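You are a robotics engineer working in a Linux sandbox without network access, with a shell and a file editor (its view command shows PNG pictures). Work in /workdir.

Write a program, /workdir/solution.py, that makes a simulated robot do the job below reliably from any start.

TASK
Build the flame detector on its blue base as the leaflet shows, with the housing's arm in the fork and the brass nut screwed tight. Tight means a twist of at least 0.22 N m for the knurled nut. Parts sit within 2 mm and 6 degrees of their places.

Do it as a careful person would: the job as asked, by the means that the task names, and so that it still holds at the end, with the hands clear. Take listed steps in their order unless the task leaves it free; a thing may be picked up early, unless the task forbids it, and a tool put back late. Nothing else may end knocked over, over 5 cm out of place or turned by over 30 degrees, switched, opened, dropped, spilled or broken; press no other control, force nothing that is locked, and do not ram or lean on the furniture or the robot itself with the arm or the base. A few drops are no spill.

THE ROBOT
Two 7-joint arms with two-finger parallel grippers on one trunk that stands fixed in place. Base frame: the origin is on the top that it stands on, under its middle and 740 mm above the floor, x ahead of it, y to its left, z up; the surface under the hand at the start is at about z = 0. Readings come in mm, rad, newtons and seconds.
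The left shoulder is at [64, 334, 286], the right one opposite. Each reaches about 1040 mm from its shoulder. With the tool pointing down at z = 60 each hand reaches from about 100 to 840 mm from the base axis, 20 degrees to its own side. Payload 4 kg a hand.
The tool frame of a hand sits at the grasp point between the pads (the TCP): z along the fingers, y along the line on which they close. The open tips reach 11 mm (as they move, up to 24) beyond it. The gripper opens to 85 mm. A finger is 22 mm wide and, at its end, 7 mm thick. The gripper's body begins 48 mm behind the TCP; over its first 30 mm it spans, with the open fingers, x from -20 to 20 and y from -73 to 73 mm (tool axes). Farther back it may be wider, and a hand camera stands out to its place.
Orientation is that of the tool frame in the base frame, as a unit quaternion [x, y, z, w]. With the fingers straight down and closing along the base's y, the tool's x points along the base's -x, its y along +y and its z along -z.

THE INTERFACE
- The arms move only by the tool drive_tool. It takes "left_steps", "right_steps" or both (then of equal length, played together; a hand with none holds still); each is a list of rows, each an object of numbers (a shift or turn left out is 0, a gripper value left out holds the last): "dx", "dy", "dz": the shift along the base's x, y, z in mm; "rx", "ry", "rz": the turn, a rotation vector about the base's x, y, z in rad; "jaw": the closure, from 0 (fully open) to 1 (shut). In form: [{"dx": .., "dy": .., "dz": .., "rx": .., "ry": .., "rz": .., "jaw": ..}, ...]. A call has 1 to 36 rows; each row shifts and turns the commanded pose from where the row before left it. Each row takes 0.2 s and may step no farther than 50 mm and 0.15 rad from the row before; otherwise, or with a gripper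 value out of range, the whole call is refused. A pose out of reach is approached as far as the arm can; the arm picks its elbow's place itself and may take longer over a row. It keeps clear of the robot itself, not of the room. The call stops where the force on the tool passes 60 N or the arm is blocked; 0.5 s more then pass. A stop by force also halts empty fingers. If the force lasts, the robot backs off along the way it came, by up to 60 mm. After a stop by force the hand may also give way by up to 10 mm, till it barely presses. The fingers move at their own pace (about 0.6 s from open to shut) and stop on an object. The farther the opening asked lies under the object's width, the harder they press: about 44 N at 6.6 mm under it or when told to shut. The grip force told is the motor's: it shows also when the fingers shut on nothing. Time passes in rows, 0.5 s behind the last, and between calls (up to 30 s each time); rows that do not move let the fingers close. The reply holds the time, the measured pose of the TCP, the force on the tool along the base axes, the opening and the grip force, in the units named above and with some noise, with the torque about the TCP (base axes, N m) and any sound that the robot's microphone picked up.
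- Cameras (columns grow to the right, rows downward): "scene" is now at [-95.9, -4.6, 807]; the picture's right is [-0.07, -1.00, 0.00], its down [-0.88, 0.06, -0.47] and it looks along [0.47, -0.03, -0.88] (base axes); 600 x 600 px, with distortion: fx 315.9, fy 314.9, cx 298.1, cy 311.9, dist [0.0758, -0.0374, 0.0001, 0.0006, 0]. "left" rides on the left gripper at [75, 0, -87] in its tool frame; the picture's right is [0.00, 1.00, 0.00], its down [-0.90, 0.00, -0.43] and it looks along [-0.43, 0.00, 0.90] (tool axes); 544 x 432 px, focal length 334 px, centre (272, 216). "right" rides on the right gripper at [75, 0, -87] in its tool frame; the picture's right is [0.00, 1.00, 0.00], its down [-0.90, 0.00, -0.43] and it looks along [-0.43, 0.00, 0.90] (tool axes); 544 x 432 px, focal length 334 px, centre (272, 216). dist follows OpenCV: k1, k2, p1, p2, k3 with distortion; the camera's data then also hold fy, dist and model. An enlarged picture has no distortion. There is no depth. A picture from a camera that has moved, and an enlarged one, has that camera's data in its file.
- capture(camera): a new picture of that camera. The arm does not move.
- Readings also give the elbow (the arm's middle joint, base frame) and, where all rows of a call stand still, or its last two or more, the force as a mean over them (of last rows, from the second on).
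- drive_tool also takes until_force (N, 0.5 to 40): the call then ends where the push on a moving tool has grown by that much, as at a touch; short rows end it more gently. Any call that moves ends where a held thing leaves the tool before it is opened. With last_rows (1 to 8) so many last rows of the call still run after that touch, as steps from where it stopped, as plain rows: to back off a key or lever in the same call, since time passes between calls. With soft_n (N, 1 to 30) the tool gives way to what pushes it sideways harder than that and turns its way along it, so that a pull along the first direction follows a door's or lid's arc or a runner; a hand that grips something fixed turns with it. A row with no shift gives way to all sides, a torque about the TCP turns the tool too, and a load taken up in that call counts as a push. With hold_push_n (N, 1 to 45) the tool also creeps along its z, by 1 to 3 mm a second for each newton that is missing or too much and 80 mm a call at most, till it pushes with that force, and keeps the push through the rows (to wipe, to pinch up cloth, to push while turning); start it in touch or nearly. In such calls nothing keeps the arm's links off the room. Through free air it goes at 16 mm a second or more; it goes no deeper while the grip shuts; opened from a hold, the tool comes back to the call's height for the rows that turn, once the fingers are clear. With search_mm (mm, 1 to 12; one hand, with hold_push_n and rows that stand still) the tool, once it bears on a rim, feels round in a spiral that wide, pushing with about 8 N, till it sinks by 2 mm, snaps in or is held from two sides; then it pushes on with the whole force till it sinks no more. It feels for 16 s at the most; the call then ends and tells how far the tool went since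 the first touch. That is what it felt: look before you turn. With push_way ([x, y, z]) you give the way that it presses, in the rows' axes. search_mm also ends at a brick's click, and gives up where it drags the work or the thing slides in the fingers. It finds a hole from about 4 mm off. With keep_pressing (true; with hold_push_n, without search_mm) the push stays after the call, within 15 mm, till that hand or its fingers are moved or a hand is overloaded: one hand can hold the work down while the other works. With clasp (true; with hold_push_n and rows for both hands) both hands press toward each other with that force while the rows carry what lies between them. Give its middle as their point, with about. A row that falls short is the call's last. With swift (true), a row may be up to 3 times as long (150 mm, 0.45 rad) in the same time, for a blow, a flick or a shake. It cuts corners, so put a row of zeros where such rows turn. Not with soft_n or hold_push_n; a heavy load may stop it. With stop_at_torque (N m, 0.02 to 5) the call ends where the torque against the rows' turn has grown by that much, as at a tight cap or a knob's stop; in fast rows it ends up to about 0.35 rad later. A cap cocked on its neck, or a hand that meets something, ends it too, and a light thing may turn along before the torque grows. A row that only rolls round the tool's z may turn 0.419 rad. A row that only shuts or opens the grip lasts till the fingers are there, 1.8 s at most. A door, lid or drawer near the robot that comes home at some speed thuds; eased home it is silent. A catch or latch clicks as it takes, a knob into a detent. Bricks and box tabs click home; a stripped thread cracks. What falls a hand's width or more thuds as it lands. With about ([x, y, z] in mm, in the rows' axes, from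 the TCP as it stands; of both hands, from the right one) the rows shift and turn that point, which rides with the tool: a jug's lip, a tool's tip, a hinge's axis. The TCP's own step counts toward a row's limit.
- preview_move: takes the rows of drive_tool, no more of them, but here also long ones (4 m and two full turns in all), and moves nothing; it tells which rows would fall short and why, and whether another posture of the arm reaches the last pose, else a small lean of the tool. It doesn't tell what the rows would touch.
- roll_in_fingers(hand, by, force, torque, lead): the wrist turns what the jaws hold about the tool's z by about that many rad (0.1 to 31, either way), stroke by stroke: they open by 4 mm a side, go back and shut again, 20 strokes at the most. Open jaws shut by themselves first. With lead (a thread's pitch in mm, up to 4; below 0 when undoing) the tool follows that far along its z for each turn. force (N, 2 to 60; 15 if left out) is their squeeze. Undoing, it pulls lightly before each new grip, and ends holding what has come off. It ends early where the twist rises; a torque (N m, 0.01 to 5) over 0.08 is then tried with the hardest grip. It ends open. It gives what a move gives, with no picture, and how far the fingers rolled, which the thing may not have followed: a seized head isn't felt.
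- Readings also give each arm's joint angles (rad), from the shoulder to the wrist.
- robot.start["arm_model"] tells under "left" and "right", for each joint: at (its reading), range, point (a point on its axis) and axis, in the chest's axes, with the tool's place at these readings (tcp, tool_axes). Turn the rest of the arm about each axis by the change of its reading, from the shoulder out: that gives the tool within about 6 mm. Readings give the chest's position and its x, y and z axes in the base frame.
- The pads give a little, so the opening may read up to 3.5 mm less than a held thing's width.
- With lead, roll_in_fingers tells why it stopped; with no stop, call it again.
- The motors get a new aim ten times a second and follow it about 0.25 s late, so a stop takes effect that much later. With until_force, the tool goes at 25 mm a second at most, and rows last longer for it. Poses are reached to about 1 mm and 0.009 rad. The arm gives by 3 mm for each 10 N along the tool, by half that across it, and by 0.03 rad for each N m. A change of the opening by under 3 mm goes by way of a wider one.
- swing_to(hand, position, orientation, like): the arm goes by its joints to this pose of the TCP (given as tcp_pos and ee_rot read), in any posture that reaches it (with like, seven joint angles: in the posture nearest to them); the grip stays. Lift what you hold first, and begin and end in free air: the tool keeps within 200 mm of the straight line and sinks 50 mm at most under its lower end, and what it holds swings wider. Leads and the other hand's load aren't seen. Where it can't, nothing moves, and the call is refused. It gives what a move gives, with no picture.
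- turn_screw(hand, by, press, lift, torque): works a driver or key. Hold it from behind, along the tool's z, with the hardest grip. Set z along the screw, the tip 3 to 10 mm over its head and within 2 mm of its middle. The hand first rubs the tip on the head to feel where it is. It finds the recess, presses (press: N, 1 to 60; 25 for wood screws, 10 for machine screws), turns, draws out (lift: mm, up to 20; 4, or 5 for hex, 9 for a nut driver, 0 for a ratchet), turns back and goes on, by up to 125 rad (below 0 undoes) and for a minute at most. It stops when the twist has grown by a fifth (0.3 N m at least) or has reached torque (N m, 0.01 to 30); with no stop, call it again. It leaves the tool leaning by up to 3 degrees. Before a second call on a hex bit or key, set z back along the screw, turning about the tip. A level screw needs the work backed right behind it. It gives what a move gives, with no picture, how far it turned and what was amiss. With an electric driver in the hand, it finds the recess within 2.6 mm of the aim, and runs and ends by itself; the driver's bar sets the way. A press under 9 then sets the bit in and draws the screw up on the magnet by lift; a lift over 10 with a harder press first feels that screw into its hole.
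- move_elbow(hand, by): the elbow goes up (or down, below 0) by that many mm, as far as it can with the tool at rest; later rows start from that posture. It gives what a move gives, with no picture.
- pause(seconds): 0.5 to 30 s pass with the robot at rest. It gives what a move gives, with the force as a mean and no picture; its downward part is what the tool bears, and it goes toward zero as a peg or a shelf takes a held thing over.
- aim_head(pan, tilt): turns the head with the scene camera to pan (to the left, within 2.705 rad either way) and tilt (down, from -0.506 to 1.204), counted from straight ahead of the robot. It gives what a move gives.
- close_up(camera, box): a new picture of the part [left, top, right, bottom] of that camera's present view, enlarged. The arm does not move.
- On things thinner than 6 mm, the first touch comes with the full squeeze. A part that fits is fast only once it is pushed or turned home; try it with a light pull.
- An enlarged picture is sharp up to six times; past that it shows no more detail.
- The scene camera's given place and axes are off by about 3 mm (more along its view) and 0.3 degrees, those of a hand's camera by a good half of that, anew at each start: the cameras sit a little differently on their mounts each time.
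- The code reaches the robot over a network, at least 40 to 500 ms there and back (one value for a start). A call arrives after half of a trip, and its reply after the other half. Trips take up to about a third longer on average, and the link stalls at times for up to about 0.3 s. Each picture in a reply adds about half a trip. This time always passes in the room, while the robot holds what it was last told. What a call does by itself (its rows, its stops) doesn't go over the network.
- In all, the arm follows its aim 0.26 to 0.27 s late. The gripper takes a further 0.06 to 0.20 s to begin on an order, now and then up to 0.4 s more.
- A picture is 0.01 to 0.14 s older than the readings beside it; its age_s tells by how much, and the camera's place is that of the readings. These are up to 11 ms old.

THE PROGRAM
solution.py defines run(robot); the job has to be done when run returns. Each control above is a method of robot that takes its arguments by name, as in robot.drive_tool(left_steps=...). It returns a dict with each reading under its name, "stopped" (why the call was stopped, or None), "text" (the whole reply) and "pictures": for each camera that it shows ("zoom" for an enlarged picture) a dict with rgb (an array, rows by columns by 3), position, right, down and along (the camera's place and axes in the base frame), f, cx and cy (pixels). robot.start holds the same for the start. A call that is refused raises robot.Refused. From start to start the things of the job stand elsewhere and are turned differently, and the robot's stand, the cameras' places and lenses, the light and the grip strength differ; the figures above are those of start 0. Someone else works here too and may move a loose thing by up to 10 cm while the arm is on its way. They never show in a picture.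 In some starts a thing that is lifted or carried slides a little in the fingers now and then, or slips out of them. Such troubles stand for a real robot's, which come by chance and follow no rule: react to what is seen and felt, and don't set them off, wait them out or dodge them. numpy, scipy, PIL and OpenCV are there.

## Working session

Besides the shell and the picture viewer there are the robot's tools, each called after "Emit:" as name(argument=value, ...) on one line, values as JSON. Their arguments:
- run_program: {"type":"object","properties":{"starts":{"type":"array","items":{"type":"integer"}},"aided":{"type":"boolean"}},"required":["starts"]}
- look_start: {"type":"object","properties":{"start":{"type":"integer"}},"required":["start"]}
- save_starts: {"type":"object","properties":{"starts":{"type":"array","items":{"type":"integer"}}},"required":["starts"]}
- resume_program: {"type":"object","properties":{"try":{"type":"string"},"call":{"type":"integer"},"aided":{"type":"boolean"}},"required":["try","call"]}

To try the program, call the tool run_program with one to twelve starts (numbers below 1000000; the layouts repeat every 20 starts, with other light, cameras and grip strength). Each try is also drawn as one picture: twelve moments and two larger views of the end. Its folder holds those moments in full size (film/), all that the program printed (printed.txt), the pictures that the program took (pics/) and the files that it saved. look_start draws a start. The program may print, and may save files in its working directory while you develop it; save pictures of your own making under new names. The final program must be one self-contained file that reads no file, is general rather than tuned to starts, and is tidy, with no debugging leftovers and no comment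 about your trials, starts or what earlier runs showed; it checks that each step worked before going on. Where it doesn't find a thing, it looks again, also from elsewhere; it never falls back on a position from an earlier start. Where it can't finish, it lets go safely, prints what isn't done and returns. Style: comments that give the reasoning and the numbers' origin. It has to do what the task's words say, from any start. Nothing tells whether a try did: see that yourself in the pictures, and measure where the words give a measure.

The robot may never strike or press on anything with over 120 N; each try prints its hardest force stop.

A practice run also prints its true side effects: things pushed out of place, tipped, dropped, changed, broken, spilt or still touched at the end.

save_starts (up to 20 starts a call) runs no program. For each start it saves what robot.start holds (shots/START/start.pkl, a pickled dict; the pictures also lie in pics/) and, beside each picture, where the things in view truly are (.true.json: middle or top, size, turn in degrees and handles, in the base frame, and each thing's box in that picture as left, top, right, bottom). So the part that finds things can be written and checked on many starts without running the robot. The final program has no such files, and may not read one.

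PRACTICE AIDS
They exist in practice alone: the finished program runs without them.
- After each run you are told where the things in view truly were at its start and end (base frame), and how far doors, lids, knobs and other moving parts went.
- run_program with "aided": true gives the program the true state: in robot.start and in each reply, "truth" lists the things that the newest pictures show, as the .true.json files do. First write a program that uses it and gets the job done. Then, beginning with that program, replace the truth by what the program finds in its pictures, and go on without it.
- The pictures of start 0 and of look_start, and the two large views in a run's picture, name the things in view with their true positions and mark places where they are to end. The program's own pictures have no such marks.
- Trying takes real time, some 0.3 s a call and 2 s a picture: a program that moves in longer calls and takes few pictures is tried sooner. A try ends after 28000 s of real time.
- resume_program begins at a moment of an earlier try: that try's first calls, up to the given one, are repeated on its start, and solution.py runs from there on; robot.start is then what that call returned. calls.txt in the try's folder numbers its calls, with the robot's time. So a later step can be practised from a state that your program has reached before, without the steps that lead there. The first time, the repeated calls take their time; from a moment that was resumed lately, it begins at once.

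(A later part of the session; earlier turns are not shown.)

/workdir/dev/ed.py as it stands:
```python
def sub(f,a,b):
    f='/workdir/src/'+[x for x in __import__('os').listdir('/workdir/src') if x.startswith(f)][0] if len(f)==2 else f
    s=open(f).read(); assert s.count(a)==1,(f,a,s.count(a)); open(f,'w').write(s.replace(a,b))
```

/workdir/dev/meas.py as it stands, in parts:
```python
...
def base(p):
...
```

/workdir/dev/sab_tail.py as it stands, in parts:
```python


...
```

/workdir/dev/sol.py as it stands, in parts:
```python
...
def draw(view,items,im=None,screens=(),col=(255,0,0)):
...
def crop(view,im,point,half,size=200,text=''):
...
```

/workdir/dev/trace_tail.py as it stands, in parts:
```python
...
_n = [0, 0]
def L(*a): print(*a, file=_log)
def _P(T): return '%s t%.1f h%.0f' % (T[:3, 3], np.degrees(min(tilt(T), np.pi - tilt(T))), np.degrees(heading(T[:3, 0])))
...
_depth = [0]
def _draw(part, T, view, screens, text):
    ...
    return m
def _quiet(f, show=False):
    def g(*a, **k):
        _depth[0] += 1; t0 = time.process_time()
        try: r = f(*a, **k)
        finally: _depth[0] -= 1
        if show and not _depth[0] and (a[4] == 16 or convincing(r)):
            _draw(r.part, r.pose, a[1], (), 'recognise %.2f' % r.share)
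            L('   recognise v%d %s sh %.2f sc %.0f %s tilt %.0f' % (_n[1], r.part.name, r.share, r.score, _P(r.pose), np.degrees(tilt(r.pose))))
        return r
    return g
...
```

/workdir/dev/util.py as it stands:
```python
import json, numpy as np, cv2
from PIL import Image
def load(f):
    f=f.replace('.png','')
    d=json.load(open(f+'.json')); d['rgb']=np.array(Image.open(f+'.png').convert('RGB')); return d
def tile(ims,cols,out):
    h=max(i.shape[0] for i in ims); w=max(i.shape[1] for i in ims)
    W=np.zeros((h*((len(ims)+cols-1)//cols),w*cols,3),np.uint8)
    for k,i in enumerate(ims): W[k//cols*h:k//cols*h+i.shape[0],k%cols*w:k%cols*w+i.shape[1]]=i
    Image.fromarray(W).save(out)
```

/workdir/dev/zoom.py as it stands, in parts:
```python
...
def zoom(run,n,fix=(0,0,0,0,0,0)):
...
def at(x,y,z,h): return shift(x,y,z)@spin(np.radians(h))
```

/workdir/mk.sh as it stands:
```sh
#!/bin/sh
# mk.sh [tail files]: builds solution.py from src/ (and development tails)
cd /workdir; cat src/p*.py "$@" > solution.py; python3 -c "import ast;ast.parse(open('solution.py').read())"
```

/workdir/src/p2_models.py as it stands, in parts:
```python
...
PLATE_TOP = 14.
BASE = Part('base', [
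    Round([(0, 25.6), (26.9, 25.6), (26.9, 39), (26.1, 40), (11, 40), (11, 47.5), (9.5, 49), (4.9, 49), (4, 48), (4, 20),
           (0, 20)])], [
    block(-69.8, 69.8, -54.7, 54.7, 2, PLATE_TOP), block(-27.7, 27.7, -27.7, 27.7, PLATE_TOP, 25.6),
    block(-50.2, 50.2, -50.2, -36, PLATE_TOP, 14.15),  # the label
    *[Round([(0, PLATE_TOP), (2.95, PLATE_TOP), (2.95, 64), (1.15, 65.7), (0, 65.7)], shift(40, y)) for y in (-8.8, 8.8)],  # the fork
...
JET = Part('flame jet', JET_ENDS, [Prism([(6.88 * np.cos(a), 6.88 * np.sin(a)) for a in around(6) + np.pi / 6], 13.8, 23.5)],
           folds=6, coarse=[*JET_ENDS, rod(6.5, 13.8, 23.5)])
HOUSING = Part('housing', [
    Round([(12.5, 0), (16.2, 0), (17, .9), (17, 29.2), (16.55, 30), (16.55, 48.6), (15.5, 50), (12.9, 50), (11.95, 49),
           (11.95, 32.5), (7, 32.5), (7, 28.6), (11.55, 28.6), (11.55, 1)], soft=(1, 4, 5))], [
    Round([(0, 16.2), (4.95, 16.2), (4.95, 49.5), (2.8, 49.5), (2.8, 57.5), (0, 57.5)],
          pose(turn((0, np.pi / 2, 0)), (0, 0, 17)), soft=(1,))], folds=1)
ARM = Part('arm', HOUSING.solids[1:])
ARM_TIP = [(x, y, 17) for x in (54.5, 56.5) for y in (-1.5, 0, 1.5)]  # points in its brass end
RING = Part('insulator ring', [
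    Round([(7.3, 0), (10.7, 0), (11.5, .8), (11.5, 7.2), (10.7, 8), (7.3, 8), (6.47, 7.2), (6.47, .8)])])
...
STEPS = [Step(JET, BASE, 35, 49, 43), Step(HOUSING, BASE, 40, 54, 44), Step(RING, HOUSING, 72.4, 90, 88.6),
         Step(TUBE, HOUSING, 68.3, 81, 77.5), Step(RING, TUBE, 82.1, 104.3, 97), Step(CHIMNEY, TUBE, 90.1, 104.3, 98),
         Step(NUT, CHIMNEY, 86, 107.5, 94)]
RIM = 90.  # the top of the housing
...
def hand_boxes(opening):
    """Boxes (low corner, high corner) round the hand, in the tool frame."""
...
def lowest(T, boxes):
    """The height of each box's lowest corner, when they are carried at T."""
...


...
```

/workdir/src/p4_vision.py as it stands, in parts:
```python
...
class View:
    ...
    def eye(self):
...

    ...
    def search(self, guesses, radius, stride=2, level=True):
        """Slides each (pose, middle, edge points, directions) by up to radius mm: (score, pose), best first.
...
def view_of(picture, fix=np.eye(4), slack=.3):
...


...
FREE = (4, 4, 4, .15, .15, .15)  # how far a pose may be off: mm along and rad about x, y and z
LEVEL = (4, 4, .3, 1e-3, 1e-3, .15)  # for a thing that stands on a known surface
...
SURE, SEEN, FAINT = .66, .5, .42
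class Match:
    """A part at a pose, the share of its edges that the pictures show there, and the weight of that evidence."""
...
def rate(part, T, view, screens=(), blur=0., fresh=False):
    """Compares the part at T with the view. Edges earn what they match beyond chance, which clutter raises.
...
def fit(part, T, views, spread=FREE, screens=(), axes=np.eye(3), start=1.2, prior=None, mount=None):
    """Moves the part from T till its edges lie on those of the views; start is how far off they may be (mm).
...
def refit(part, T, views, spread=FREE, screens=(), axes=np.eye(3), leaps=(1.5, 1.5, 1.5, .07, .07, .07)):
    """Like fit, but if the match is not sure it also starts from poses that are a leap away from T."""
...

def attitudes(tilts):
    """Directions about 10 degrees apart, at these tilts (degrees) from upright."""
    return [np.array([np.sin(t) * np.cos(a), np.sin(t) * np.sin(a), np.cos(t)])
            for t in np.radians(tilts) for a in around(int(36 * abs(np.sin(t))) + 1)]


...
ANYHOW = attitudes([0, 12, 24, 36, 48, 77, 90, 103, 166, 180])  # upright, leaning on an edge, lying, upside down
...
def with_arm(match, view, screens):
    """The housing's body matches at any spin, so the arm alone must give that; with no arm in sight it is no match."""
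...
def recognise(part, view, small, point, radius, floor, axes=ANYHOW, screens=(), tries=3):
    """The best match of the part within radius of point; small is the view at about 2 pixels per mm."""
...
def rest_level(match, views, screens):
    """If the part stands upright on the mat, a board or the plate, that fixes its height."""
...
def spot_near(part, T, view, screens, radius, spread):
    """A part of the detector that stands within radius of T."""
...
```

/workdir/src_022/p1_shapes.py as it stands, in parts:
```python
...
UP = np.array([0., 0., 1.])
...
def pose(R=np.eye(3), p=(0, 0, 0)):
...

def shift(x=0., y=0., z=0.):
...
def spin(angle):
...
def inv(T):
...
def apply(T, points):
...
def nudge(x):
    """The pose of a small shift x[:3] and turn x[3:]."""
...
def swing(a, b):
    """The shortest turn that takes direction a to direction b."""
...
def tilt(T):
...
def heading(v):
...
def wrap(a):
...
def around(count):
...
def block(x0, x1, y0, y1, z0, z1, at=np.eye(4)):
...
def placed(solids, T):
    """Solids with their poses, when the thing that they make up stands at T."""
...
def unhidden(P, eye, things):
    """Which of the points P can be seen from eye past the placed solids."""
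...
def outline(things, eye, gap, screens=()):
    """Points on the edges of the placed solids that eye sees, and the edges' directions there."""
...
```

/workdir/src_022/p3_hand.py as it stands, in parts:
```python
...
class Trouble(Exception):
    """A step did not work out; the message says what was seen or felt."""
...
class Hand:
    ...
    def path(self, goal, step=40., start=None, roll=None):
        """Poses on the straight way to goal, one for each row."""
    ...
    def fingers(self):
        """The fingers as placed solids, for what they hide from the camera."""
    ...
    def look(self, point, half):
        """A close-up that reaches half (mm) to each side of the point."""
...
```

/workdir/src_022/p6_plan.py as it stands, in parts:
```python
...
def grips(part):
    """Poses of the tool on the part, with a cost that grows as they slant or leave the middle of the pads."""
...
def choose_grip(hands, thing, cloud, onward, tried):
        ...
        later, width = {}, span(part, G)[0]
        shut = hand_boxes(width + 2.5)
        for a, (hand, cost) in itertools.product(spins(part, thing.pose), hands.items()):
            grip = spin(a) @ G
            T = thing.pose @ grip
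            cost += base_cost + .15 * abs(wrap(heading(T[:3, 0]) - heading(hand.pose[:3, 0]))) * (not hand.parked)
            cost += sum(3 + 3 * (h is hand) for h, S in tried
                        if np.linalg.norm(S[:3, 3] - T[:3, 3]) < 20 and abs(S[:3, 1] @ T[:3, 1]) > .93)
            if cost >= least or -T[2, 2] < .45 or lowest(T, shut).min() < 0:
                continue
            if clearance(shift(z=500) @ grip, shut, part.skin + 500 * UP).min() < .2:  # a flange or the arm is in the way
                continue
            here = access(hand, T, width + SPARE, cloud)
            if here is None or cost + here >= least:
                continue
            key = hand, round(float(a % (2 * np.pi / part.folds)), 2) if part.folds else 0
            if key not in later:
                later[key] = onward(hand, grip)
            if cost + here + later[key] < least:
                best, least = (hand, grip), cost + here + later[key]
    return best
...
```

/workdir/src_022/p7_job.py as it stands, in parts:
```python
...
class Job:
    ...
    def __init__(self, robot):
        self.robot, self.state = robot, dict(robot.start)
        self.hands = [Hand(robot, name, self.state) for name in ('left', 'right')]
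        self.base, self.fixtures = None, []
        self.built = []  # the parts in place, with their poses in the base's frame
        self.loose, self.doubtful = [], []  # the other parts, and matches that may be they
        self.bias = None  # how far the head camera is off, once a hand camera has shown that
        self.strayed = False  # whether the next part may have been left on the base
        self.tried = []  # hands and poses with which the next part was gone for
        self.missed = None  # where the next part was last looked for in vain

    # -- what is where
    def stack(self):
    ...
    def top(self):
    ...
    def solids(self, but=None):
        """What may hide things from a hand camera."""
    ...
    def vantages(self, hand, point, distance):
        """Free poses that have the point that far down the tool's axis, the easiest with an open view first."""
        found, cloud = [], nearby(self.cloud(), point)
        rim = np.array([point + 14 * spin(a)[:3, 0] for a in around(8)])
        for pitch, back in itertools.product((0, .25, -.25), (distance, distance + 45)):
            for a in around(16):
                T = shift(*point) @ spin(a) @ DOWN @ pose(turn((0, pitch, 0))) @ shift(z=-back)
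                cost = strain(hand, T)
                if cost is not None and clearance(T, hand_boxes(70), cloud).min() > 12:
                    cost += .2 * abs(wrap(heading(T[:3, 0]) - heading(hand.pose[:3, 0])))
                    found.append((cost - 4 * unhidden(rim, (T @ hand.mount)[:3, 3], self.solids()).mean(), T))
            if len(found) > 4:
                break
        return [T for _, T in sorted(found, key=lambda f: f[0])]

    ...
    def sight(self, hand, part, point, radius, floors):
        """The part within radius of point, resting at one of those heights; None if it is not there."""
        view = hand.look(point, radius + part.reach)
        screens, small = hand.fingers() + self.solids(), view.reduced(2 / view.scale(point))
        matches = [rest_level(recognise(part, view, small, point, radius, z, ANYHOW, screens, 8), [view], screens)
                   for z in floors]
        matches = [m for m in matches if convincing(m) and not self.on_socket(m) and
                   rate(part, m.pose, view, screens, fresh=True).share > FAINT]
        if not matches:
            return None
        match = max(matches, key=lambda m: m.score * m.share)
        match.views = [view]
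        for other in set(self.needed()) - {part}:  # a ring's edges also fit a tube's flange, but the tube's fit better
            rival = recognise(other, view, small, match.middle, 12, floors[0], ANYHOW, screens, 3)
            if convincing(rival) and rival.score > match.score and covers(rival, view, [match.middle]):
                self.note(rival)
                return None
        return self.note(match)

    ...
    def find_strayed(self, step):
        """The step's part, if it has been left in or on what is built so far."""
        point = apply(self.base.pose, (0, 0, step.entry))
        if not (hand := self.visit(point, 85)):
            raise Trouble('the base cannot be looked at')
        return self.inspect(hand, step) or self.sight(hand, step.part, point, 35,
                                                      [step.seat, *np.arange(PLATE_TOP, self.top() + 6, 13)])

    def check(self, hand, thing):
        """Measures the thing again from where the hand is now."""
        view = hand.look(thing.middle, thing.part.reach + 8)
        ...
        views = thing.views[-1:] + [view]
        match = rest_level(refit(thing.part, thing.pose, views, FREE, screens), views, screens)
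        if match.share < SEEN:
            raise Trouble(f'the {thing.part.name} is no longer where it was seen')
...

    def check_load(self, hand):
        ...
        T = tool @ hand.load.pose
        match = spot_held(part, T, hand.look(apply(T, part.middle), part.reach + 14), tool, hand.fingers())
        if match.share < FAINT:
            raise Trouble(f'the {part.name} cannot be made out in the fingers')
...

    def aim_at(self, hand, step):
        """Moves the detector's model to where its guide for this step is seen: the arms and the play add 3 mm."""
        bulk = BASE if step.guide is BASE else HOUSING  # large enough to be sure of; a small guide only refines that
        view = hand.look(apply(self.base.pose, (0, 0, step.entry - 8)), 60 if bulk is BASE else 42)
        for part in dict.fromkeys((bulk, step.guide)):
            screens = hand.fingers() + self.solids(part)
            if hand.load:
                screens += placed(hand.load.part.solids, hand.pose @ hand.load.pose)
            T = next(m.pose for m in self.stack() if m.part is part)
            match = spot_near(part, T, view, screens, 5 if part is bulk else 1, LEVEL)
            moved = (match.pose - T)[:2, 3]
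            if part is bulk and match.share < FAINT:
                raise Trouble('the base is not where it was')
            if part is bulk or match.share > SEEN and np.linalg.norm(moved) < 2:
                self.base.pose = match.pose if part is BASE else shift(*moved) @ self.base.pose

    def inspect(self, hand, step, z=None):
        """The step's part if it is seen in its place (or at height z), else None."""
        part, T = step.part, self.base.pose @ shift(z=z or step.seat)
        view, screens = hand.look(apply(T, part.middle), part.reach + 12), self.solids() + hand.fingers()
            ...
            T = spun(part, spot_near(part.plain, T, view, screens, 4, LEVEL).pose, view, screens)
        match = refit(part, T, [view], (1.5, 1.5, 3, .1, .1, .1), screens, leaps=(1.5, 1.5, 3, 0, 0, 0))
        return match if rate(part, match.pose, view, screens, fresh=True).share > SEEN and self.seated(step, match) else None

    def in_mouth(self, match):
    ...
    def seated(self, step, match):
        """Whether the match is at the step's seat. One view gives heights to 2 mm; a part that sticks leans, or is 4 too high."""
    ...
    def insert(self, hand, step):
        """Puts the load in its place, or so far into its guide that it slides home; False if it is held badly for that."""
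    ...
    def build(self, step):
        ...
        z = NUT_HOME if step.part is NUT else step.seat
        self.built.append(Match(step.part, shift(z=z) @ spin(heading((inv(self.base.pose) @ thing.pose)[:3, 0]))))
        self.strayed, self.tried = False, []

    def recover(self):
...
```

```bash
cd /workdir && cat > /tmp/e.py <<'E'
import sys; sys.path.insert(0,'/workdir/dev')
from ed import sub
sub('p4', """def spot_held(part""", """def spot_in_bore(rim, view, screens):
    \"\"\"A ring that has fallen into the housing lies any way, but with its middle on the axis under rim.\"\"\"
    guesses = [pose(swing(UP, axis), rim - depth * UP) @ shift(*-RING.middle)
               for axis in attitudes(range(0, 91, 15)) for depth in (2, 6, 10, 13)]
    likely = sorted(guesses, key=lambda T: -rate(RING, T, view, screens, .9).score)[:6]
    return max((fit(RING, T, [view], (1.5, 1.5, 3, .15, .15, .15), screens) for T in likely), key=lambda m: m.score)


def spot_held(part""")
E
python3 /tmp/e.py; cat >> dev/zoom.py <<'E'
_th={}
def by_v(run,v):
    """The view drawn as vNNN.jpg, with the camera fix of the hand that took it, and the base pose of that hand."""
    d='/workdir/runs/'+run; small=lambda f: np.array(Image.open(f).convert('L').resize((40,32)),float)
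    if run not in _th: _th[run]={f:small(f) for f in glob.glob(d+'/pics/*zoom.png')}
    t=small(d+'/v%03d.jpg'%v); f=min(_th[run],key=lambda f:np.abs(_th[run][f]-t).mean())
    p=json.load(open(f[:-3]+'json')); p['rgb']=np.array(Image.open(f).convert('RGB'))
    fixes={}; num=lambda s:[float(x) for x in re.findall(r'-?\d+\.?\d*',s)]; hand=None
    for l in open(d+'/log.txt'):
        if l.startswith(('> calibrate','> pick','> insert','> set_down')): hand=l.split()[2][0]
        if m:=re.match(r'  #\d+ t\d+ (\w) drive',l): hand=m.group(1)
        if l.startswith('    fix'): fixes[hand]=num(l)
        if re.search(r'\bv%d '%v,l): break
    x=fixes[hand]
    return view_of(p,nudge(np.r_[x[:3],np.radians(x[3:6])/10])),at(*x[6:9],x[10])
E
cat > dev/t_bore.py <<'E'
from zoom import *
ims=[]
for run,vs in {'020_start60':(20,27,32),'020_start65':(26,33,37),'021_start65':(40,50,62),'021_start60':(27,),'022_start63':(24,31),'022_start65':(41,48,56),'021_start69':(25,)}.items():
  for n in vs:
    v,B=by_v(run,n); sc=placed(HOUSING.solids,B@shift(z=40))
    H=spot_near(HOUSING,B@shift(z=40),v,[],4,LEVEL).pose; sc=placed(HOUSING.solids,H)+placed(JET.solids,H@shift(z=-5))
    t=time.time(); m=spot_in_bore(H[:3,3]+50*UP,v,sc); f=rate(RING,m.pose,v,sc,fresh=True)
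    print(run,n,'%.2f %.0f fresh %.2f %.0f'%(m.share,m.score,f.share,f.score),m.middle-H[:3,3]*(1,1,0),'%.0f'%np.degrees(tilt(m.pose)),'%.1fs'%(time.time()-t))
    ims.append(crop(v,draw(v,[(RING,m.pose)],screens=sc),H[:3,3]+48*UP,19,220,'%d %.2f'%(n,m.share)))
Image.fromarray(np.vstack([np.hstack(ims[:8]),np.hstack(ims[8:])])).save('/workdir/m.png')
E
cd dev; python3 t_bore.py
```

```text
020_start60 20 0.35 2 fresh 0.26 -5 [-1.  -0.1 74.8] 46 2.3s
020_start60 27 0.76 86 fresh 0.77 57 [ 0.5  0.1 82.1] 90 3.1s
020_start60 32 0.77 86 fresh 0.77 61 [ 0.6  0.1 82.5] 90 3.2s
020_start65 26 0.37 7 fresh 0.11 -16 [-0.4  1.9 92.4] 34 2.2s
020_start65 33 0.80 87 fresh 0.81 60 [-0.6  0.4 82. ] 94 3.2s
020_start65 37 0.81 96 fresh 0.81 61 [-0.5  0.4 82.1] 94 3.3s
021_start65 40 0.38 8 fresh 0.19 -10 [ 0.4  1.8 92.3] 34 2.1s
021_start65 50 0.75 94 fresh 0.75 72 [-0.5 -0.  82. ] 61 3.3s
021_start65 62 0.85 123 fresh 0.84 62 [ 0.3  0.5 90. ] 40 3.5s
021_start60 27 0.75 60 fresh 0.74 40 [-0.3 -0.  76.6] 0 3.7s
022_start63 24 0.44 11 fresh 0.31 -6 [-0.8 -0.1 76.9] 62 2.1s
022_start63 31 0.77 89 fresh 0.74 51 [-0.3 -0.4 80.6] 37 3.3s
022_start65 41 0.39 5 fresh 0.37 2 [ 0.1 -0.4 77.3] 77 2.1s
022_start65 48 0.77 59 fresh 0.79 42 [-0.  -0.6 81.5] 69 3.3s
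022_start65 56 0.32 -5 fresh 0.27 -9 [ 1.  -0.1 90.8] 97 3.2s
021_start69 25 0.43 13 fresh 0.41 4 [ 0.3  0.  79.2] 71 2.1s
```

View /workdir/m.png

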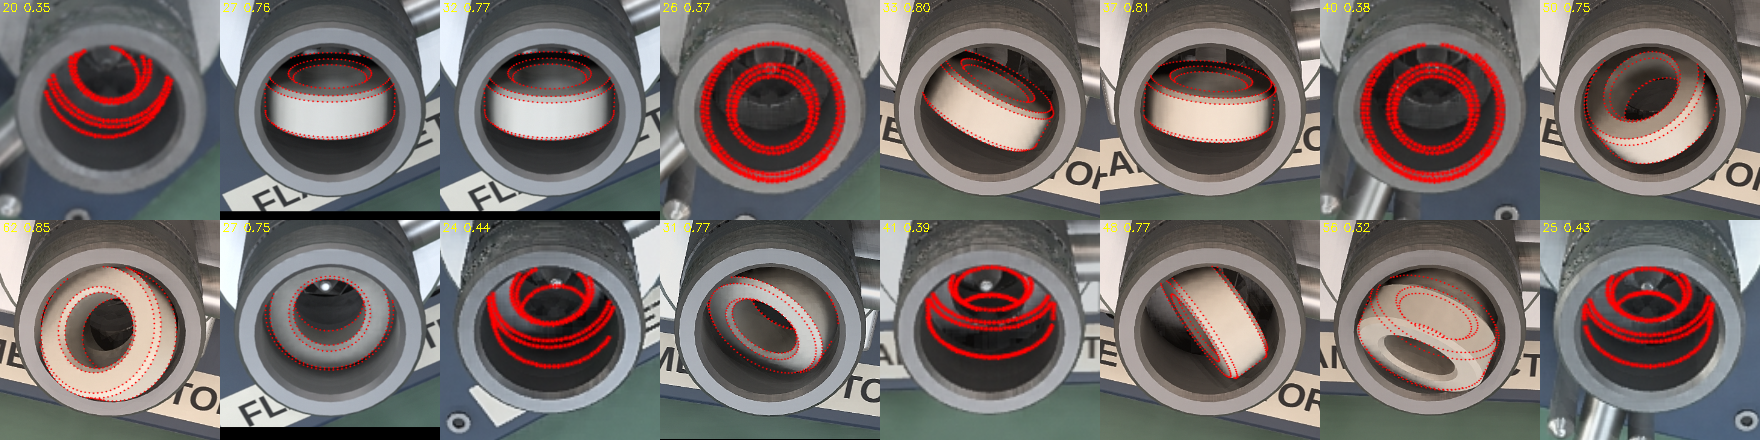

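```bash
cd /workdir && cat > /tmp/e.py <<'E'
import sys; sys.path.insert(0,'/workdir/dev')
from ed import sub
sub('p4', "for depth in (2, 6, 10, 13)]", "for depth in (-3, 1, 5, 9, 13)]")
sub('p7', """        matches = [rest_level(recognise(part, view, small, point, radius, z, ANYHOW, screens, 8), [view], screens)
                   for z in floors]
""", """        matches = [recognise(part, view, small, point, radius, z, ANYHOW, screens, 8) for z in floors]
        matches = [with_arm(rest_level(m, [view], screens), view, screens) for m in matches]
""")
sub('p7', """        if not matches:
            return None
""", """        if not matches:
            self.in_vain.append(view.eye)
            return None
""")
sub('p7', """        match = rest_level(refit(thing.part, thing.pose, views, FREE, screens), views, screens)
""", """        match = with_arm(rest_level(refit(thing.part, thing.pose, views, FREE, screens), views, screens), view, screens)
""")
sub('p7', """        match = spot_held(part, T, hand.look(apply(T, part.middle), part.reach + 14), tool, hand.fingers())
""", """        view = hand.look(apply(T, part.middle), part.reach + 14)
        match = with_arm(spot_held(part, T, view, tool, hand.fingers()), view, hand.fingers())
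""")
sub('p7', """        match = refit(part, T, [view], (1.5, 1.5, 3, .1, .1, .1), screens, leaps=(1.5, 1.5, 3, 0, 0, 0))
        return match if rate(part, match.pose, view, screens, fresh=True).share > SEEN and self.seated(step, match) else None
""", """        match = with_arm(refit(part, T, [view], (1.5, 1.5, 3, .1, .1, .1), screens, leaps=(1.5, 1.5, 3, 0, 0, 0)), view, screens)
        return match if self.real(match, view, screens) and self.seated(step, match) else None

    def peer(self, hand):
        \"\"\"A ring that lies anyhow in the housing's bore, else None.\"\"\"
        rim = apply(self.base.pose, RIM * UP)
        view = hand.look(rim, 26)
        housing = spot_near(HOUSING, self.stack()[-1].pose, view, [], 4, LEVEL).pose
        screens = placed(HOUSING.solids, housing)
        match = spot_in_bore(apply(housing, HOUSING.height * UP), view, screens)
        return match if self.real(match, view, screens) else None
""")
sub('p7', "self.real(match, view, screens) and", "real(match, view, screens) and")
sub('p7', "self.real(match, view, screens) else", "real(match, view, screens) else")
sub('p4', """def attitudes(tilts):""", """def real(match, view, screens):
    \"\"\"Whether the match rests on edges of its own, and not on those of the things round it.\"\"\"
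    return match.share > SEEN and rate(match.part, match.pose, view, screens, fresh=True).share > SEEN


def attitudes(tilts):""")
sub('p7', """        return self.inspect(hand, step) or self.sight(hand, step.part, point, 35,
                                                      [step.seat, *np.arange(PLATE_TOP, self.top() + 6, 13)])
""", """        return (self.inspect(hand, step) or step is STEPS[2] and self.peer(hand) or
                self.sight(hand, step.part, point, 35, [step.seat, *np.arange(PLATE_TOP, self.top() + 6, 13)]))
""")
sub('p7', """        self.missed = None  # where the next part was last looked for in vain
""", """        self.missed = None  # where the next part was last missed
        self.in_vain = []  # the camera's places from which it was looked for in vain
""")
sub('p7', """                    cost += .2 * abs(wrap(heading(T[:3, 0]) - heading(hand.pose[:3, 0])))
                    found.append((cost - 4 * unhidden(rim, (T @ hand.mount)[:3, 3], self.solids()).mean(), T))
""", """                    eye = (T @ hand.mount)[:3, 3]
                    cost += .2 * abs(wrap(heading(T[:3, 0]) - heading(hand.pose[:3, 0])))
                    cost += 2 * sum(np.linalg.norm(eye - other) < 70 for other in self.in_vain)
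                    found.append((cost - 4 * unhidden(rim, eye, self.solids()).mean(), T))
""")
sub('p7', """        self.built.append(Match(step.part, shift(z=z) @ spin(heading((inv(self.base.pose) @ thing.pose)[:3, 0]))))
        self.strayed, self.tried = False, []
""", """        self.built.append(Match(step.part, shift(z=z) @ spin(heading((inv(self.base.pose) @ thing.pose)[:3, 0]))))
        self.strayed, self.tried, self.in_vain = False, [], []
""")
s=open('/workdir/src/p7_job.py').read()
a=s.index('    def aim_at('); b=s.index('    def inspect(')
s=s[:a]+'''    def aim_at(self, hand, step):
        """Moves the detector's model to where its guide for this step is seen: the arms and the play add 3 mm."""
        own = hand.fingers() + (placed(hand.load.part.solids, hand.pose @ hand.load.pose) if hand.load else [])
        view = hand.look(apply(self.base.pose, 25 * UP), 80)
        match = spot_near(BASE, self.base.pose, view, own + self.solids(BASE), 8, LEVEL)
        if match.share < FAINT:
            raise Trouble('the base is not where it was')
        self.base.pose = match.pose
        if step.guide is BASE:
            return
        view = hand.look(apply(self.base.pose, (step.entry - 8) * UP), 42)
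        for part in dict.fromkeys((HOUSING, step.guide)):  # a small guide is easily mistaken, so each only refines the last
            T = next(m.pose for m in self.stack() if m.part is part)
            match = spot_near(part, T, view, own + self.solids(part), 1, LEVEL)
            moved = (match.pose - T)[:2, 3]
            if match.share > SEEN and np.linalg.norm(moved) < 2.5:
                self.base.pose = shift(*moved) @ self.base.pose

'''+s[b:]
open('/workdir/src/p7_job.py','w').write(s)
E
python3 /tmp/e.py; cd dev; cat > /tmp/t.py <<'E'
import sys; sys.path.insert(0,'/workdir/dev')
from sol import *
G=grips(HOUSING)[0][1]; f=[(block(*b.T.ravel()),np.eye(4)) for b in hand_boxes(33)[:6]]
for a in around(24)[:13]:
    g=spin(a)@G; T=inv(g); P,D=outline(placed(ARM.solids,T),np.array([75,0,-87.]),2.6,f+placed(HOUSING.coarse,T))
    tip=unhidden(apply(T,np.array(ARM_TIP)+(0,0,3)),np.array([75,0,-87.]),f+placed(HOUSING.coarse,T)).mean()
    print('%.0f g00 %.2f pts %d tip %.1f'%(np.degrees(a),g[0,0],len(P),tip))
E
python3 /tmp/t.py
```

```text
0 g00 -1.00 pts 15 tip 1.0
15 g00 -0.97 pts 17 tip 1.0
30 g00 -0.87 pts 4 tip 0.0
45 g00 -0.71 pts 0 tip 0.0
60 g00 -0.50 pts 8 tip 0.2
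75 g00 -0.26 pts 25 tip 1.0
90 g00 -0.00 pts 35 tip 1.0
105 g00 0.26 pts 39 tip 1.0
120 g00 0.50 pts 42 tip 1.0
135 g00 0.71 pts 49 tip 1.0
150 g00 0.87 pts 53 tip 1.0
165 g00 0.97 pts 54 tip 1.0
180 g00 1.00 pts 53 tip 1.0
```

```bash
cd /workdir && cat > /tmp/e.py <<'E'
import sys; sys.path.insert(0,'/workdir/dev')
from ed import sub
sub('p6', """            if cost >= least or -T[2, 2] < .45 or lowest(T, shut).min() < 0:
                continue
""", """            if cost >= least or -T[2, 2] < .45 or lowest(T, shut).min() < 0:
                continue
            if part is HOUSING and grip[0, 0] < -.15:  # its arm would point away from the camera and be hidden
                continue
""")
s=open('/workdir/dev/trace_tail.py').read()
s=s.replace("def _quiet(f", '''_wa = with_arm
def with_arm(match, view, screens):
    if match.part is not HOUSING: return match
    _depth[0] += 1
    try: m = _wa(match, view, screens)
    finally: _depth[0] -= 1
    if match.share > .4:
        _draw(m.part, m.pose, view, screens, 'arm %.2f' % m.share); L('   v%d arm sh %.2f %s' % (_n[1], m.share, _P(m.pose)))
    return m
_sb = spot_in_bore
def spot_in_bore(rim, view, screens):
    _depth[0] += 1
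    try: m = _sb(rim, view, screens)
    finally: _depth[0] -= 1
    _draw(m.part, m.pose, view, screens, 'bore %.2f' % m.share); L('   v%d bore sh %.2f mid %s tilt %.0f' % (_n[1], m.share, m.middle, np.degrees(tilt(m.pose))))
    return m
def _quiet(f''',1)
open('/workdir/dev/trace_tail.py','w').write(s)
E
python3 /tmp/e.py; cat dev/t_plan.py | head -30; cat dev/fake.py | head -40
```

```text
from fake import *
rng=np.random.default_rng(int(sys.argv[1])); N=int(sys.argv[2])
for n in map(int,sys.argv[3]):
  step=STEPS[n]; part=step.part; out=[]
  for i in range(N):
    j=job_at(12,n,(rng.uniform(160,360),rng.uniform(-100,100),rng.uniform(-180,180)))
    j.fixtures=[Match(BOARD,shift(310,200)@spin(-1.57)),Match(SOCKET_BOARD,shift(310,-200)@spin(-1.57)),Match(LEAFLET,shift(473,0)@spin(-1.57)),Match(BOXES[0],shift(580,385)),Match(BOXES[1],shift(580,-385))]
    j.fixtures=[f for f in j.fixtures if f.part not in (BOARD,SOCKET_BOARD) or np.linalg.norm(f.middle-j.base.middle)>150]
    while True:
        x,y=rng.uniform(90,450),rng.uniform(-380,380)
        th=lying(part,x,y,rng.uniform(-180,180),t=float(os.environ.get('T',0)) or None,roll=np.pi/2 if part is HOUSING else 0,floor=floor_at(np.array([x,y,0]),j.fixtures))
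        if cKDTree(j.cloud()).query(apply(th.pose,part.skin))[0].min()>.7 and np.linalg.norm(th.middle-j.base.middle)>80: break
    r=''; t0=time.time()
    for k in range(4):
        j.loose=[th]
        try: h,G=j.plan(step,th) or (_ for _ in ()).throw(Trouble())
        except Trouble: r+='X(%d,%d h%d b%d,%d)'%(*th.middle[:2],np.degrees(heading(th.pose[:3,2])),*j.base.middle[:2]); break
        r+='%d'%abs(round(np.degrees(np.arctan2(np.hypot(*G[:2,2]),-G[2,2]))))
        j.loose=[]
        if j.landings(h,step,G,j.cloud()): r+='!'; break
        h.state[h.name+'_opening']=span(part,G)[0]; r+='e'*int(by_ends(G)); h.load=righted(Match(part,inv(G))); goal=choose_rest(h,j.hands,j.cloud())
        if goal is None: r+='R'; break
        T=goal@h.load.pose; h.load=None; r+='>'
        if tilt(T)<.9 : th=Match(part,shift(*T[:2,3]))
        else: th=lying(part,*apply(T,part.middle)[:2],np.degrees(heading(T[:3,2])),roll=np.pi/2 if part is HOUSING else 0)
    out.append(r+' (%.0fs)'%(time.time()-t0))
  print(part.name,out,flush=True)
from sol import *
class Fake:
    Refused=ValueError
    def __init__(s,k): s.start=pickle.load(open(f'/workdir/shots/{k}/start.pkl','rb'))
def job_at(k,n,base=(366,46,2)):
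    j=Job(Fake(k)); j.base=Match(BASE,shift(*base[:2])@spin(np.radians(base[2])))
    j.built=[Match(s.part,shift(z=s.seat)) for s in STEPS[:n]]
    for h in j.hands: h.parked=True
    return j
def lying(part,x,y,head,t=None,roll=0,floor=0):
    t=t or {TUBE:103,JET:90,CHIMNEY:101}.get(part,90)
    T=spin(np.radians(head))@pose(turn((0,np.radians(t),0)))@spin(roll)
    T=shift(x,y,0)@shift(*-apply(T,part.middle))@T
    return Match(part,shift(z=floor-apply(T,part.skin)[:,2].min())@T)
```

```bash
cd /workdir/dev && (T=0.01 python3 t_plan.py 1 30 1 & python3 t_plan.py 2 8 1; wait)
```

```text
housing ['0! (0s)', '0! (0s)', '0! (0s)', '0! (0s)', '0! (0s)', '0! (0s)', '20! (1s)', '32! (7s)', '10! (1s)', '0! (0s)', '0! (0s)', '0! (0s)', '0! (0s)', '0! (0s)', '0! (0s)', '0! (0s)', '0! (0s)', '0! (0s)', '0! (0s)', '0! (0s)', '0! (0s)', '0! (0s)', '0! (0s)', '0! (0s)', '0! (0s)', '0! (0s)', '0! (0s)', '0! (0s)', '0! (0s)', '10! (1s)']
housing ['57>0! (6s)', '45! (0s)', '90>32! (12s)', '45! (2s)', '57>0! (7s)', '57! (2s)', '57>0! (7s)', '57! (1s)']
```

```bash
cd /workdir && cat > /tmp/cfg.py <<'E'
import os
SAB = {65: {0:'d',2:'d',3:'o',4:'o'}}.get(int(os.getcwd().split('start')[-1]), {})
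TRIES = 22
E
./mk.sh dev/trace_tail.py dev/sab_tail.py /tmp/cfg.py
```

```text
(no output)
```

Emit:
run_program(starts=[55,57,78,71,79,65])

```text
start 55: the program ran to its end; ended at 626 s after 370 calls; force stops 0; side effects: none; picture: runs/023_start55/film.png
truly, at the start (base frame, mm): detector base middle [303.0, -72.0, 33.0], turned 102.0 degrees; flame jet middle [128.0, -233.0, 18.0], turned -40.0 degrees; collector housing middle [351.0, 225.0, 25.0], turned -175.0 degrees; insulator ring middle [197.0, -217.0, 12.0], turned -79.0 degrees; collector tube middle [382.0, -193.0, 9.0], turned -51.0 degrees; insulator ring middle [428.0, -328.0, 4.0], turned -57.0 degrees; castle chimney middle [338.0, 43.0, 15.0], turned -89.0 degrees; knurled nut middle [344.0, 119.0, 16.0], turned 152.0 degrees; flame detector leaflet middle [523.0, 16.0, 133.0], turned -91.0 degrees; green wipes box middle [530.0, 335.0, 40.0], turned -82.0 degrees; detector metal parts board middle [260.0, 150.0, 4.0], turned -90.0 degrees; detector small parts board middle [254.0, -249.0, 11.0], turned -90.0 degrees; purple glove carton middle [530.0, -435.0, 35.0], turned -96.0 degrees
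truly, at the end (base frame, mm): detector base middle [303.0, -72.0, 33.0], turned 102.0 degrees; collector housing middle [298.0, -51.0, 65.0], turned 102.0 degrees; collector tube middle [303.0, -71.0, 86.0], turned 142.0 degrees; castle chimney middle [302.0, -72.0, 104.0], turned -84.0 degrees; knurled nut middle [302.0, -71.0, 89.0], turned 97.0 degrees; centrifuge stop key middle [402.0, 754.0, 166.0], slid to -0.0 (shut 0.0, open 2.0); centrifuge start key middle [402.0, 794.0, 166.0], slid to -0.0 (shut 0.0, open 2.0); purple glove carton middle [530.0, -435.0, 35.0], turned -96.0 degrees; green wipes box middle [530.0, 335.0, 40.0], turned -82.0 degrees; detector small parts board middle [254.0, -249.0, 11.0], turned -90.0 degrees
truly, parts that move: centrifuge lid turns from 0 (shut) to 98 (open) degrees: -0 at the start, -0 to -0 on the way, -0 at the end; centrifuge stop key slides from 0 (shut) to 2 (open) mm: -0 at the start, -0 to -0 on the way, -0 at the end; centrifuge start key slides from 0 (shut) to 2 (open) mm: -0 at the start, -0 to -0 on the way, -0 at the end
The detector is built and its nut is tight.

start 57: the program ran to its end; ended at 522 s after 276 calls; force stops 0; side effects: none; picture: runs/023_start57/film.png
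truly, at the start (base frame, mm): detector base middle [351.0, -37.0, 33.0], turned 7.0 degrees; flame jet middle [268.0, -329.0, 18.0], turned -145.0 degrees; collector housing middle [278.0, 204.0, 33.0], turned -90.0 degrees; insulator ring middle [299.0, 64.0, 4.0], turned 52.0 degrees; collector tube middle [406.0, -268.0, 18.0], turned 72.0 degrees; insulator ring middle [184.0, -83.0, 4.0], turned -15.0 degrees; castle chimney middle [227.0, 119.0, 19.0], turned -163.0 degrees; knurled nut middle [431.0, 273.0, 8.0], turned 15.0 degrees; flame detector leaflet middle [545.0, -63.0, 133.0], turned -89.0 degrees; detector metal parts board middle [310.0, 200.0, 4.0], turned -90.0 degrees; detector small parts board middle [291.0, -205.0, 11.0], turned -101.0 degrees; green wipes box middle [580.0, 385.0, 40.0], turned -82.0 degrees; purple glove carton middle [580.0, -385.0, 35.0], turned -96.0 degrees
truly, at the end (base frame, mm): detector base middle [351.0, -37.0, 33.0], turned 7.0 degrees; collector housing middle [372.0, -33.0, 65.0], turned 7.0 degrees; insulator ring middle [351.0, -36.0, 76.0], turned 51.0 degrees; collector tube middle [352.0, -36.0, 86.0], turned 63.0 degrees; castle chimney middle [351.0, -36.0, 104.0], turned -177.0 degrees; knurled nut middle [351.0, -36.0, 89.0], turned -15.0 degrees; centrifuge stop key middle [452.0, 804.0, 166.0], slid to -0.0 (shut 0.0, open 2.0); green wipes box middle [580.0, 385.0, 40.0], turned -82.0 degrees; purple glove carton middle [580.0, -385.0, 35.0], turned -96.0 degrees; detector small parts board middle [291.0, -205.0, 11.0], turned -101.0 degrees
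truly, parts that move: centrifuge stop key slides from 0 (shut) to 2 (open) mm: -0 at the start, -0 to -0 on the way, -0 at the end
The detector is built and its nut is tight.

start 78: the program ran to its end; ended at 612 s after 377 calls; force stops 0; side effects: none; picture: runs/023_start78/film.png
truly, at the start (base frame, mm): detector base middle [237.0, 32.0, 33.0], turned -154.0 degrees; flame jet middle [375.0, -252.0, 18.0], turned -37.0 degrees; collector housing middle [74.0, 77.0, 25.0], turned -92.0 degrees; insulator ring middle [121.0, -121.0, 10.0], turned 142.0 degrees; collector tube middle [133.0, -160.0, 26.0], turned 95.0 degrees; insulator ring middle [156.0, -283.0, 4.0], turned -90.0 degrees; castle chimney middle [303.0, 276.0, 20.0], turned 172.0 degrees; knurled nut middle [316.0, 386.0, 8.0], turned -164.0 degrees; flame detector leaflet middle [458.0, 48.0, 133.0], turned -92.0 degrees; green wipes box middle [480.0, 435.0, 40.0], turned -82.0 degrees; purple glove carton middle [480.0, -335.0, 35.0], turned -96.0 degrees; detector small parts board middle [210.0, -150.0, 11.0], turned -90.0 degrees; detector metal parts board middle [210.0, 250.0, 4.0], turned -90.0 degrees
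truly, at the end (base frame, mm): detector base middle [237.0, 32.0, 33.0], turned -154.0 degrees; collector housing middle [219.0, 22.0, 65.0], turned -153.0 degrees; collector tube middle [238.0, 31.0, 86.0], turned 91.0 degrees; castle chimney middle [237.0, 31.0, 104.0], turned 24.0 degrees; knurled nut middle [237.0, 31.0, 89.0], turned 168.0 degrees; green wipes box middle [480.0, 435.0, 40.0], turned -82.0 degrees; purple glove carton middle [480.0, -335.0, 35.0], turned -96.0 degrees; detector metal parts board middle [210.0, 250.0, 4.0], turned -90.0 degrees
The detector is built and its nut is tight.

start 71: the program ran to its end; ended at 519 s after 273 calls; force stops 0; side effects: none; picture: runs/023_start71/film.png
truly, at the start (base frame, mm): detector base middle [232.0, -14.0, 33.0], turned 162.0 degrees; flame jet middle [180.0, -362.0, 18.0], turned -69.0 degrees; collector housing middle [178.0, 205.0, 33.0], turned -90.0 degrees; insulator ring middle [95.0, 84.0, 4.0], turned -152.0 degrees; collector tube middle [256.0, -205.0, 26.0], turned 158.0 degrees; insulator ring middle [324.0, -141.0, 4.0], turned 178.0 degrees; castle chimney middle [285.0, 253.0, 23.0], turned 100.0 degrees; knurled nut middle [286.0, 114.0, 12.0], turned 79.0 degrees; flame detector leaflet middle [465.0, 13.0, 133.0], turned -92.0 degrees; green wipes box middle [480.0, 385.0, 40.0], turned -82.0 degrees; detector metal parts board middle [210.0, 200.0, 4.0], turned -90.0 degrees; purple glove carton middle [480.0, -385.0, 35.0], turned -96.0 degrees; detector small parts board middle [195.0, -201.0, 11.0], turned -98.0 degrees
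truly, at the end (base frame, mm): detector base middle [232.0, -14.0, 33.0], turned 162.0 degrees; collector housing middle [212.0, -8.0, 65.0], turned 163.0 degrees; collector tube middle [232.0, -14.0, 86.0], turned 168.0 degrees; castle chimney middle [232.0, -13.0, 104.0], turned 71.0 degrees; knurled nut middle [232.0, -14.0, 89.0], turned 57.0 degrees; green wipes box middle [480.0, 385.0, 40.0], turned -82.0 degrees; centrifuge stop key middle [351.0, 804.0, 166.0], slid to -0.0 (shut 0.0, open 2.0); purple glove carton middle [480.0, -385.0, 35.0], turned -96.0 degrees
truly, parts that move: centrifuge stop key slides from 0 (shut) to 2 (open) mm: -0 at the start, -0 to -0 on the way, -0 at the end
The detector is built and its nut is tight.

start 79: the program ran to its end; ended at 603 s after 359 calls; force stops 0; side effects: none; picture: runs/023_start79/film.png
truly, at the start (base frame, mm): detector base middle [252.0, 99.0, 33.0], turned -96.0 degrees; flame jet middle [315.0, -208.0, 6.0], turned 95.0 degrees; collector housing middle [429.0, 359.0, 23.0], turned -42.0 degrees; insulator ring middle [263.0, -216.0, 4.0], turned 175.0 degrees; collector tube middle [428.0, 38.0, 18.0], turned 38.0 degrees; insulator ring middle [302.0, -6.0, 4.0], turned -87.0 degrees; castle chimney middle [190.0, 216.0, 15.0], turned 132.0 degrees; knurled nut middle [420.0, 210.0, 8.0], turned -12.0 degrees; flame detector leaflet middle [573.0, 82.0, 133.0], turned -87.0 degrees; green wipes box middle [580.0, 485.0, 40.0], turned -82.0 degrees; detector small parts board middle [310.0, -100.0, 11.0], turned -90.0 degrees; detector metal parts board middle [310.0, 300.0, 4.0], turned -90.0 degrees
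truly, at the end (base frame, mm): detector base middle [252.0, 99.0, 33.0], turned -96.0 degrees; collector housing middle [250.0, 79.0, 65.0], turned -96.0 degrees; collector tube middle [252.0, 100.0, 86.0], turned 27.0 degrees; castle chimney middle [252.0, 100.0, 104.0], turned 174.0 degrees; knurled nut middle [252.0, 100.0, 89.0], turned -40.0 degrees; detector metal parts board middle [310.0, 300.0, 4.0], turned -90.0 degrees; green wipes box middle [580.0, 485.0, 40.0], turned -82.0 degrees
The detector is built and its nut is tight.

start 65: the program ran to its end; ended at 668 s after 418 calls; force stops 0; side effects: none; picture: runs/023_start65/film.png
truly, at the start (base frame, mm): detector base middle [364.0, 2.0, 33.0], turned -104.0 degrees; collector housing middle [278.0, 205.0, 33.0], turned -90.0 degrees; insulator ring middle [335.0, -211.0, 12.0], turned 98.0 degrees; collector tube middle [410.0, -202.0, 18.0], turned -99.0 degrees; insulator ring middle [238.0, 82.0, 4.0], turned -138.0 degrees; castle chimney middle [449.0, 255.0, 15.0], turned -179.0 degrees; knurled nut middle [162.0, 46.0, 8.0], turned 144.0 degrees; green wipes box middle [580.0, 385.0, 40.0], turned -82.0 degrees; flame detector leaflet middle [574.0, -12.0, 133.0], turned -87.0 degrees; detector metal parts board middle [310.0, 200.0, 4.0], turned -90.0 degrees; detector small parts board middle [297.0, -218.0, 11.0], turned -83.0 degrees
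truly, at the end (base frame, mm): detector base middle [364.0, 2.0, 33.0], turned -104.0 degrees; collector housing middle [360.0, -18.0, 65.0], turned -103.0 degrees; collector tube middle [364.0, 2.0, 86.0], turned -121.0 degrees; castle chimney middle [364.0, 2.0, 104.0], turned 166.0 degrees; knurled nut middle [364.0, 2.0, 89.0], turned 109.0 degrees; centrifuge stop key middle [451.0, 804.0, 166.0], slid to -0.0 (shut 0.0, open 2.0); green wipes box middle [580.0, 385.0, 40.0], turned -82.0 degrees; purple glove carton middle [580.0, -385.0, 35.0], turned -96.0 degrees; centrifuge start key middle [451.0, 844.0, 166.0], slid to -0.0 (shut 0.0, open 2.0); detector small parts board middle [297.0, -218.0, 11.0], turned -83.0 degrees
truly, parts that move: centrifuge stop key slides from 0 (shut) to 2 (open) mm: -0 at the start, -0 to -0 on the way, -0 at the end; centrifuge start key slides from 0 (shut) to 2 (open) mm: -0 at the start, -0 to -0 on the way, -0 at the end
The detector is built and its nut is tight.
```

```bash
cd /workdir; ./ev.sh 023
```

```text
== /workdir/runs/023_start55
survey | jet: l0/0 | housing: l0/0 | ring: r0/0 | tube: none l90/12 set_down stop@#150 | tube: r45/57 v53:aim_0.37/0.2 !!aim_at base is not where it was; set_down stop@#180 survey | tube: r0/0 stop@#224 stop@#225 | ring: l0/0 v71:insp0.82/5.2 press stop@#274 | chimney: l0/0 stop@#305 v85:held0.68/3.1 | nut: l0/0 v98:aim_0.52/1.4 stop@#352 screw r17.8 r1.22 r0.03 calls 370 cpu 85.143232275
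== /workdir/runs/023_start57
survey | jet: l0/0 | housing: r0/0 v25:held0.57/0.6 | ring: r0/0 | tube: r0/0 | ring: l0/0 | chimney: l0/25 | nut: l0/0 stop@#257 screw r15.0 r3.80 r0.03 calls 276 cpu 69.563287897
== /workdir/runs/023_start65
survey | jet: l0/0 SAB drop 2.4401944182969384 !!insert sabotage drop; survey | jet: find_strayed v11:insp0.21/1.1 none l90/15 set_down stop@#89 | jet: none l90/4 set_down stop@#110 | jet: l32/58 stop@#140 stop@#141 | housing: r0/0 | ring: r0/0 SAB drop 3.3640810930512397 !!insert sabotage drop; survey | ring: find_strayed v54:insp0.25/0.8 | tube: r0/0 SAB offset [-2. 2. 0.] stop@#255 stop@#256 v64:insp0.86/10.6 | tube: find_strayed v65:insp0.86/10.8 r0/3 stop@#281 stop@#282 v76:held0.79/9.4 | ring: r0/0 SAB offset [2.1 1.8 0. ] stop@#328 stop@#329 v90:insp0.79/4.7 press | chimney: l0/0 | nut: l0/0 screw r17.1 r2.07 r0.40 r0.40 r0.12 calls 418 cpu 132.081842659
== /workdir/runs/023_start71
survey | jet: l0/0 pv | housing: r0/0 | ring: r0/0 | tube: l0/0 | ring: r0/0 | chimney: r0/0 | nut: r0/13 v76:aim_0.49/1.4 screw r15.7 r3.19 r0.03 calls 273 cpu 68.574272496
== /workdir/runs/023_start78
survey | jet: r0/0 | housing: r10/10 | ring: l0/0 pv !!pick left arm stays 12 mm short of a pose; survey | ring: l10/10 | tube: l0/0 | ring: l0/42 stop@#228 | chimney: l0/31 v65:held0.63/3.9 | nut: l0/0 screw r17.1 r2.07 r0.03 pv calls 377 cpu 95.072189356
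== /workdir/runs/023_start79
survey | jet: !!find flame jet is not where it was seen; survey | jet: find_strayed v6:insp0.22/1.8 r45/43 stop@#62 !!pick fingers touched something on their way to flame jet; survey | jet: none r57/33 set_down pv | jet: r0/0 | housing: l0/17 | ring: l0/0 | tube: l0/0 | ring: l0/0 | chimney: r0/0 | nut: l0/0 screw r16.5 r2.49 r0.03 calls 359 cpu 106.686467303
```

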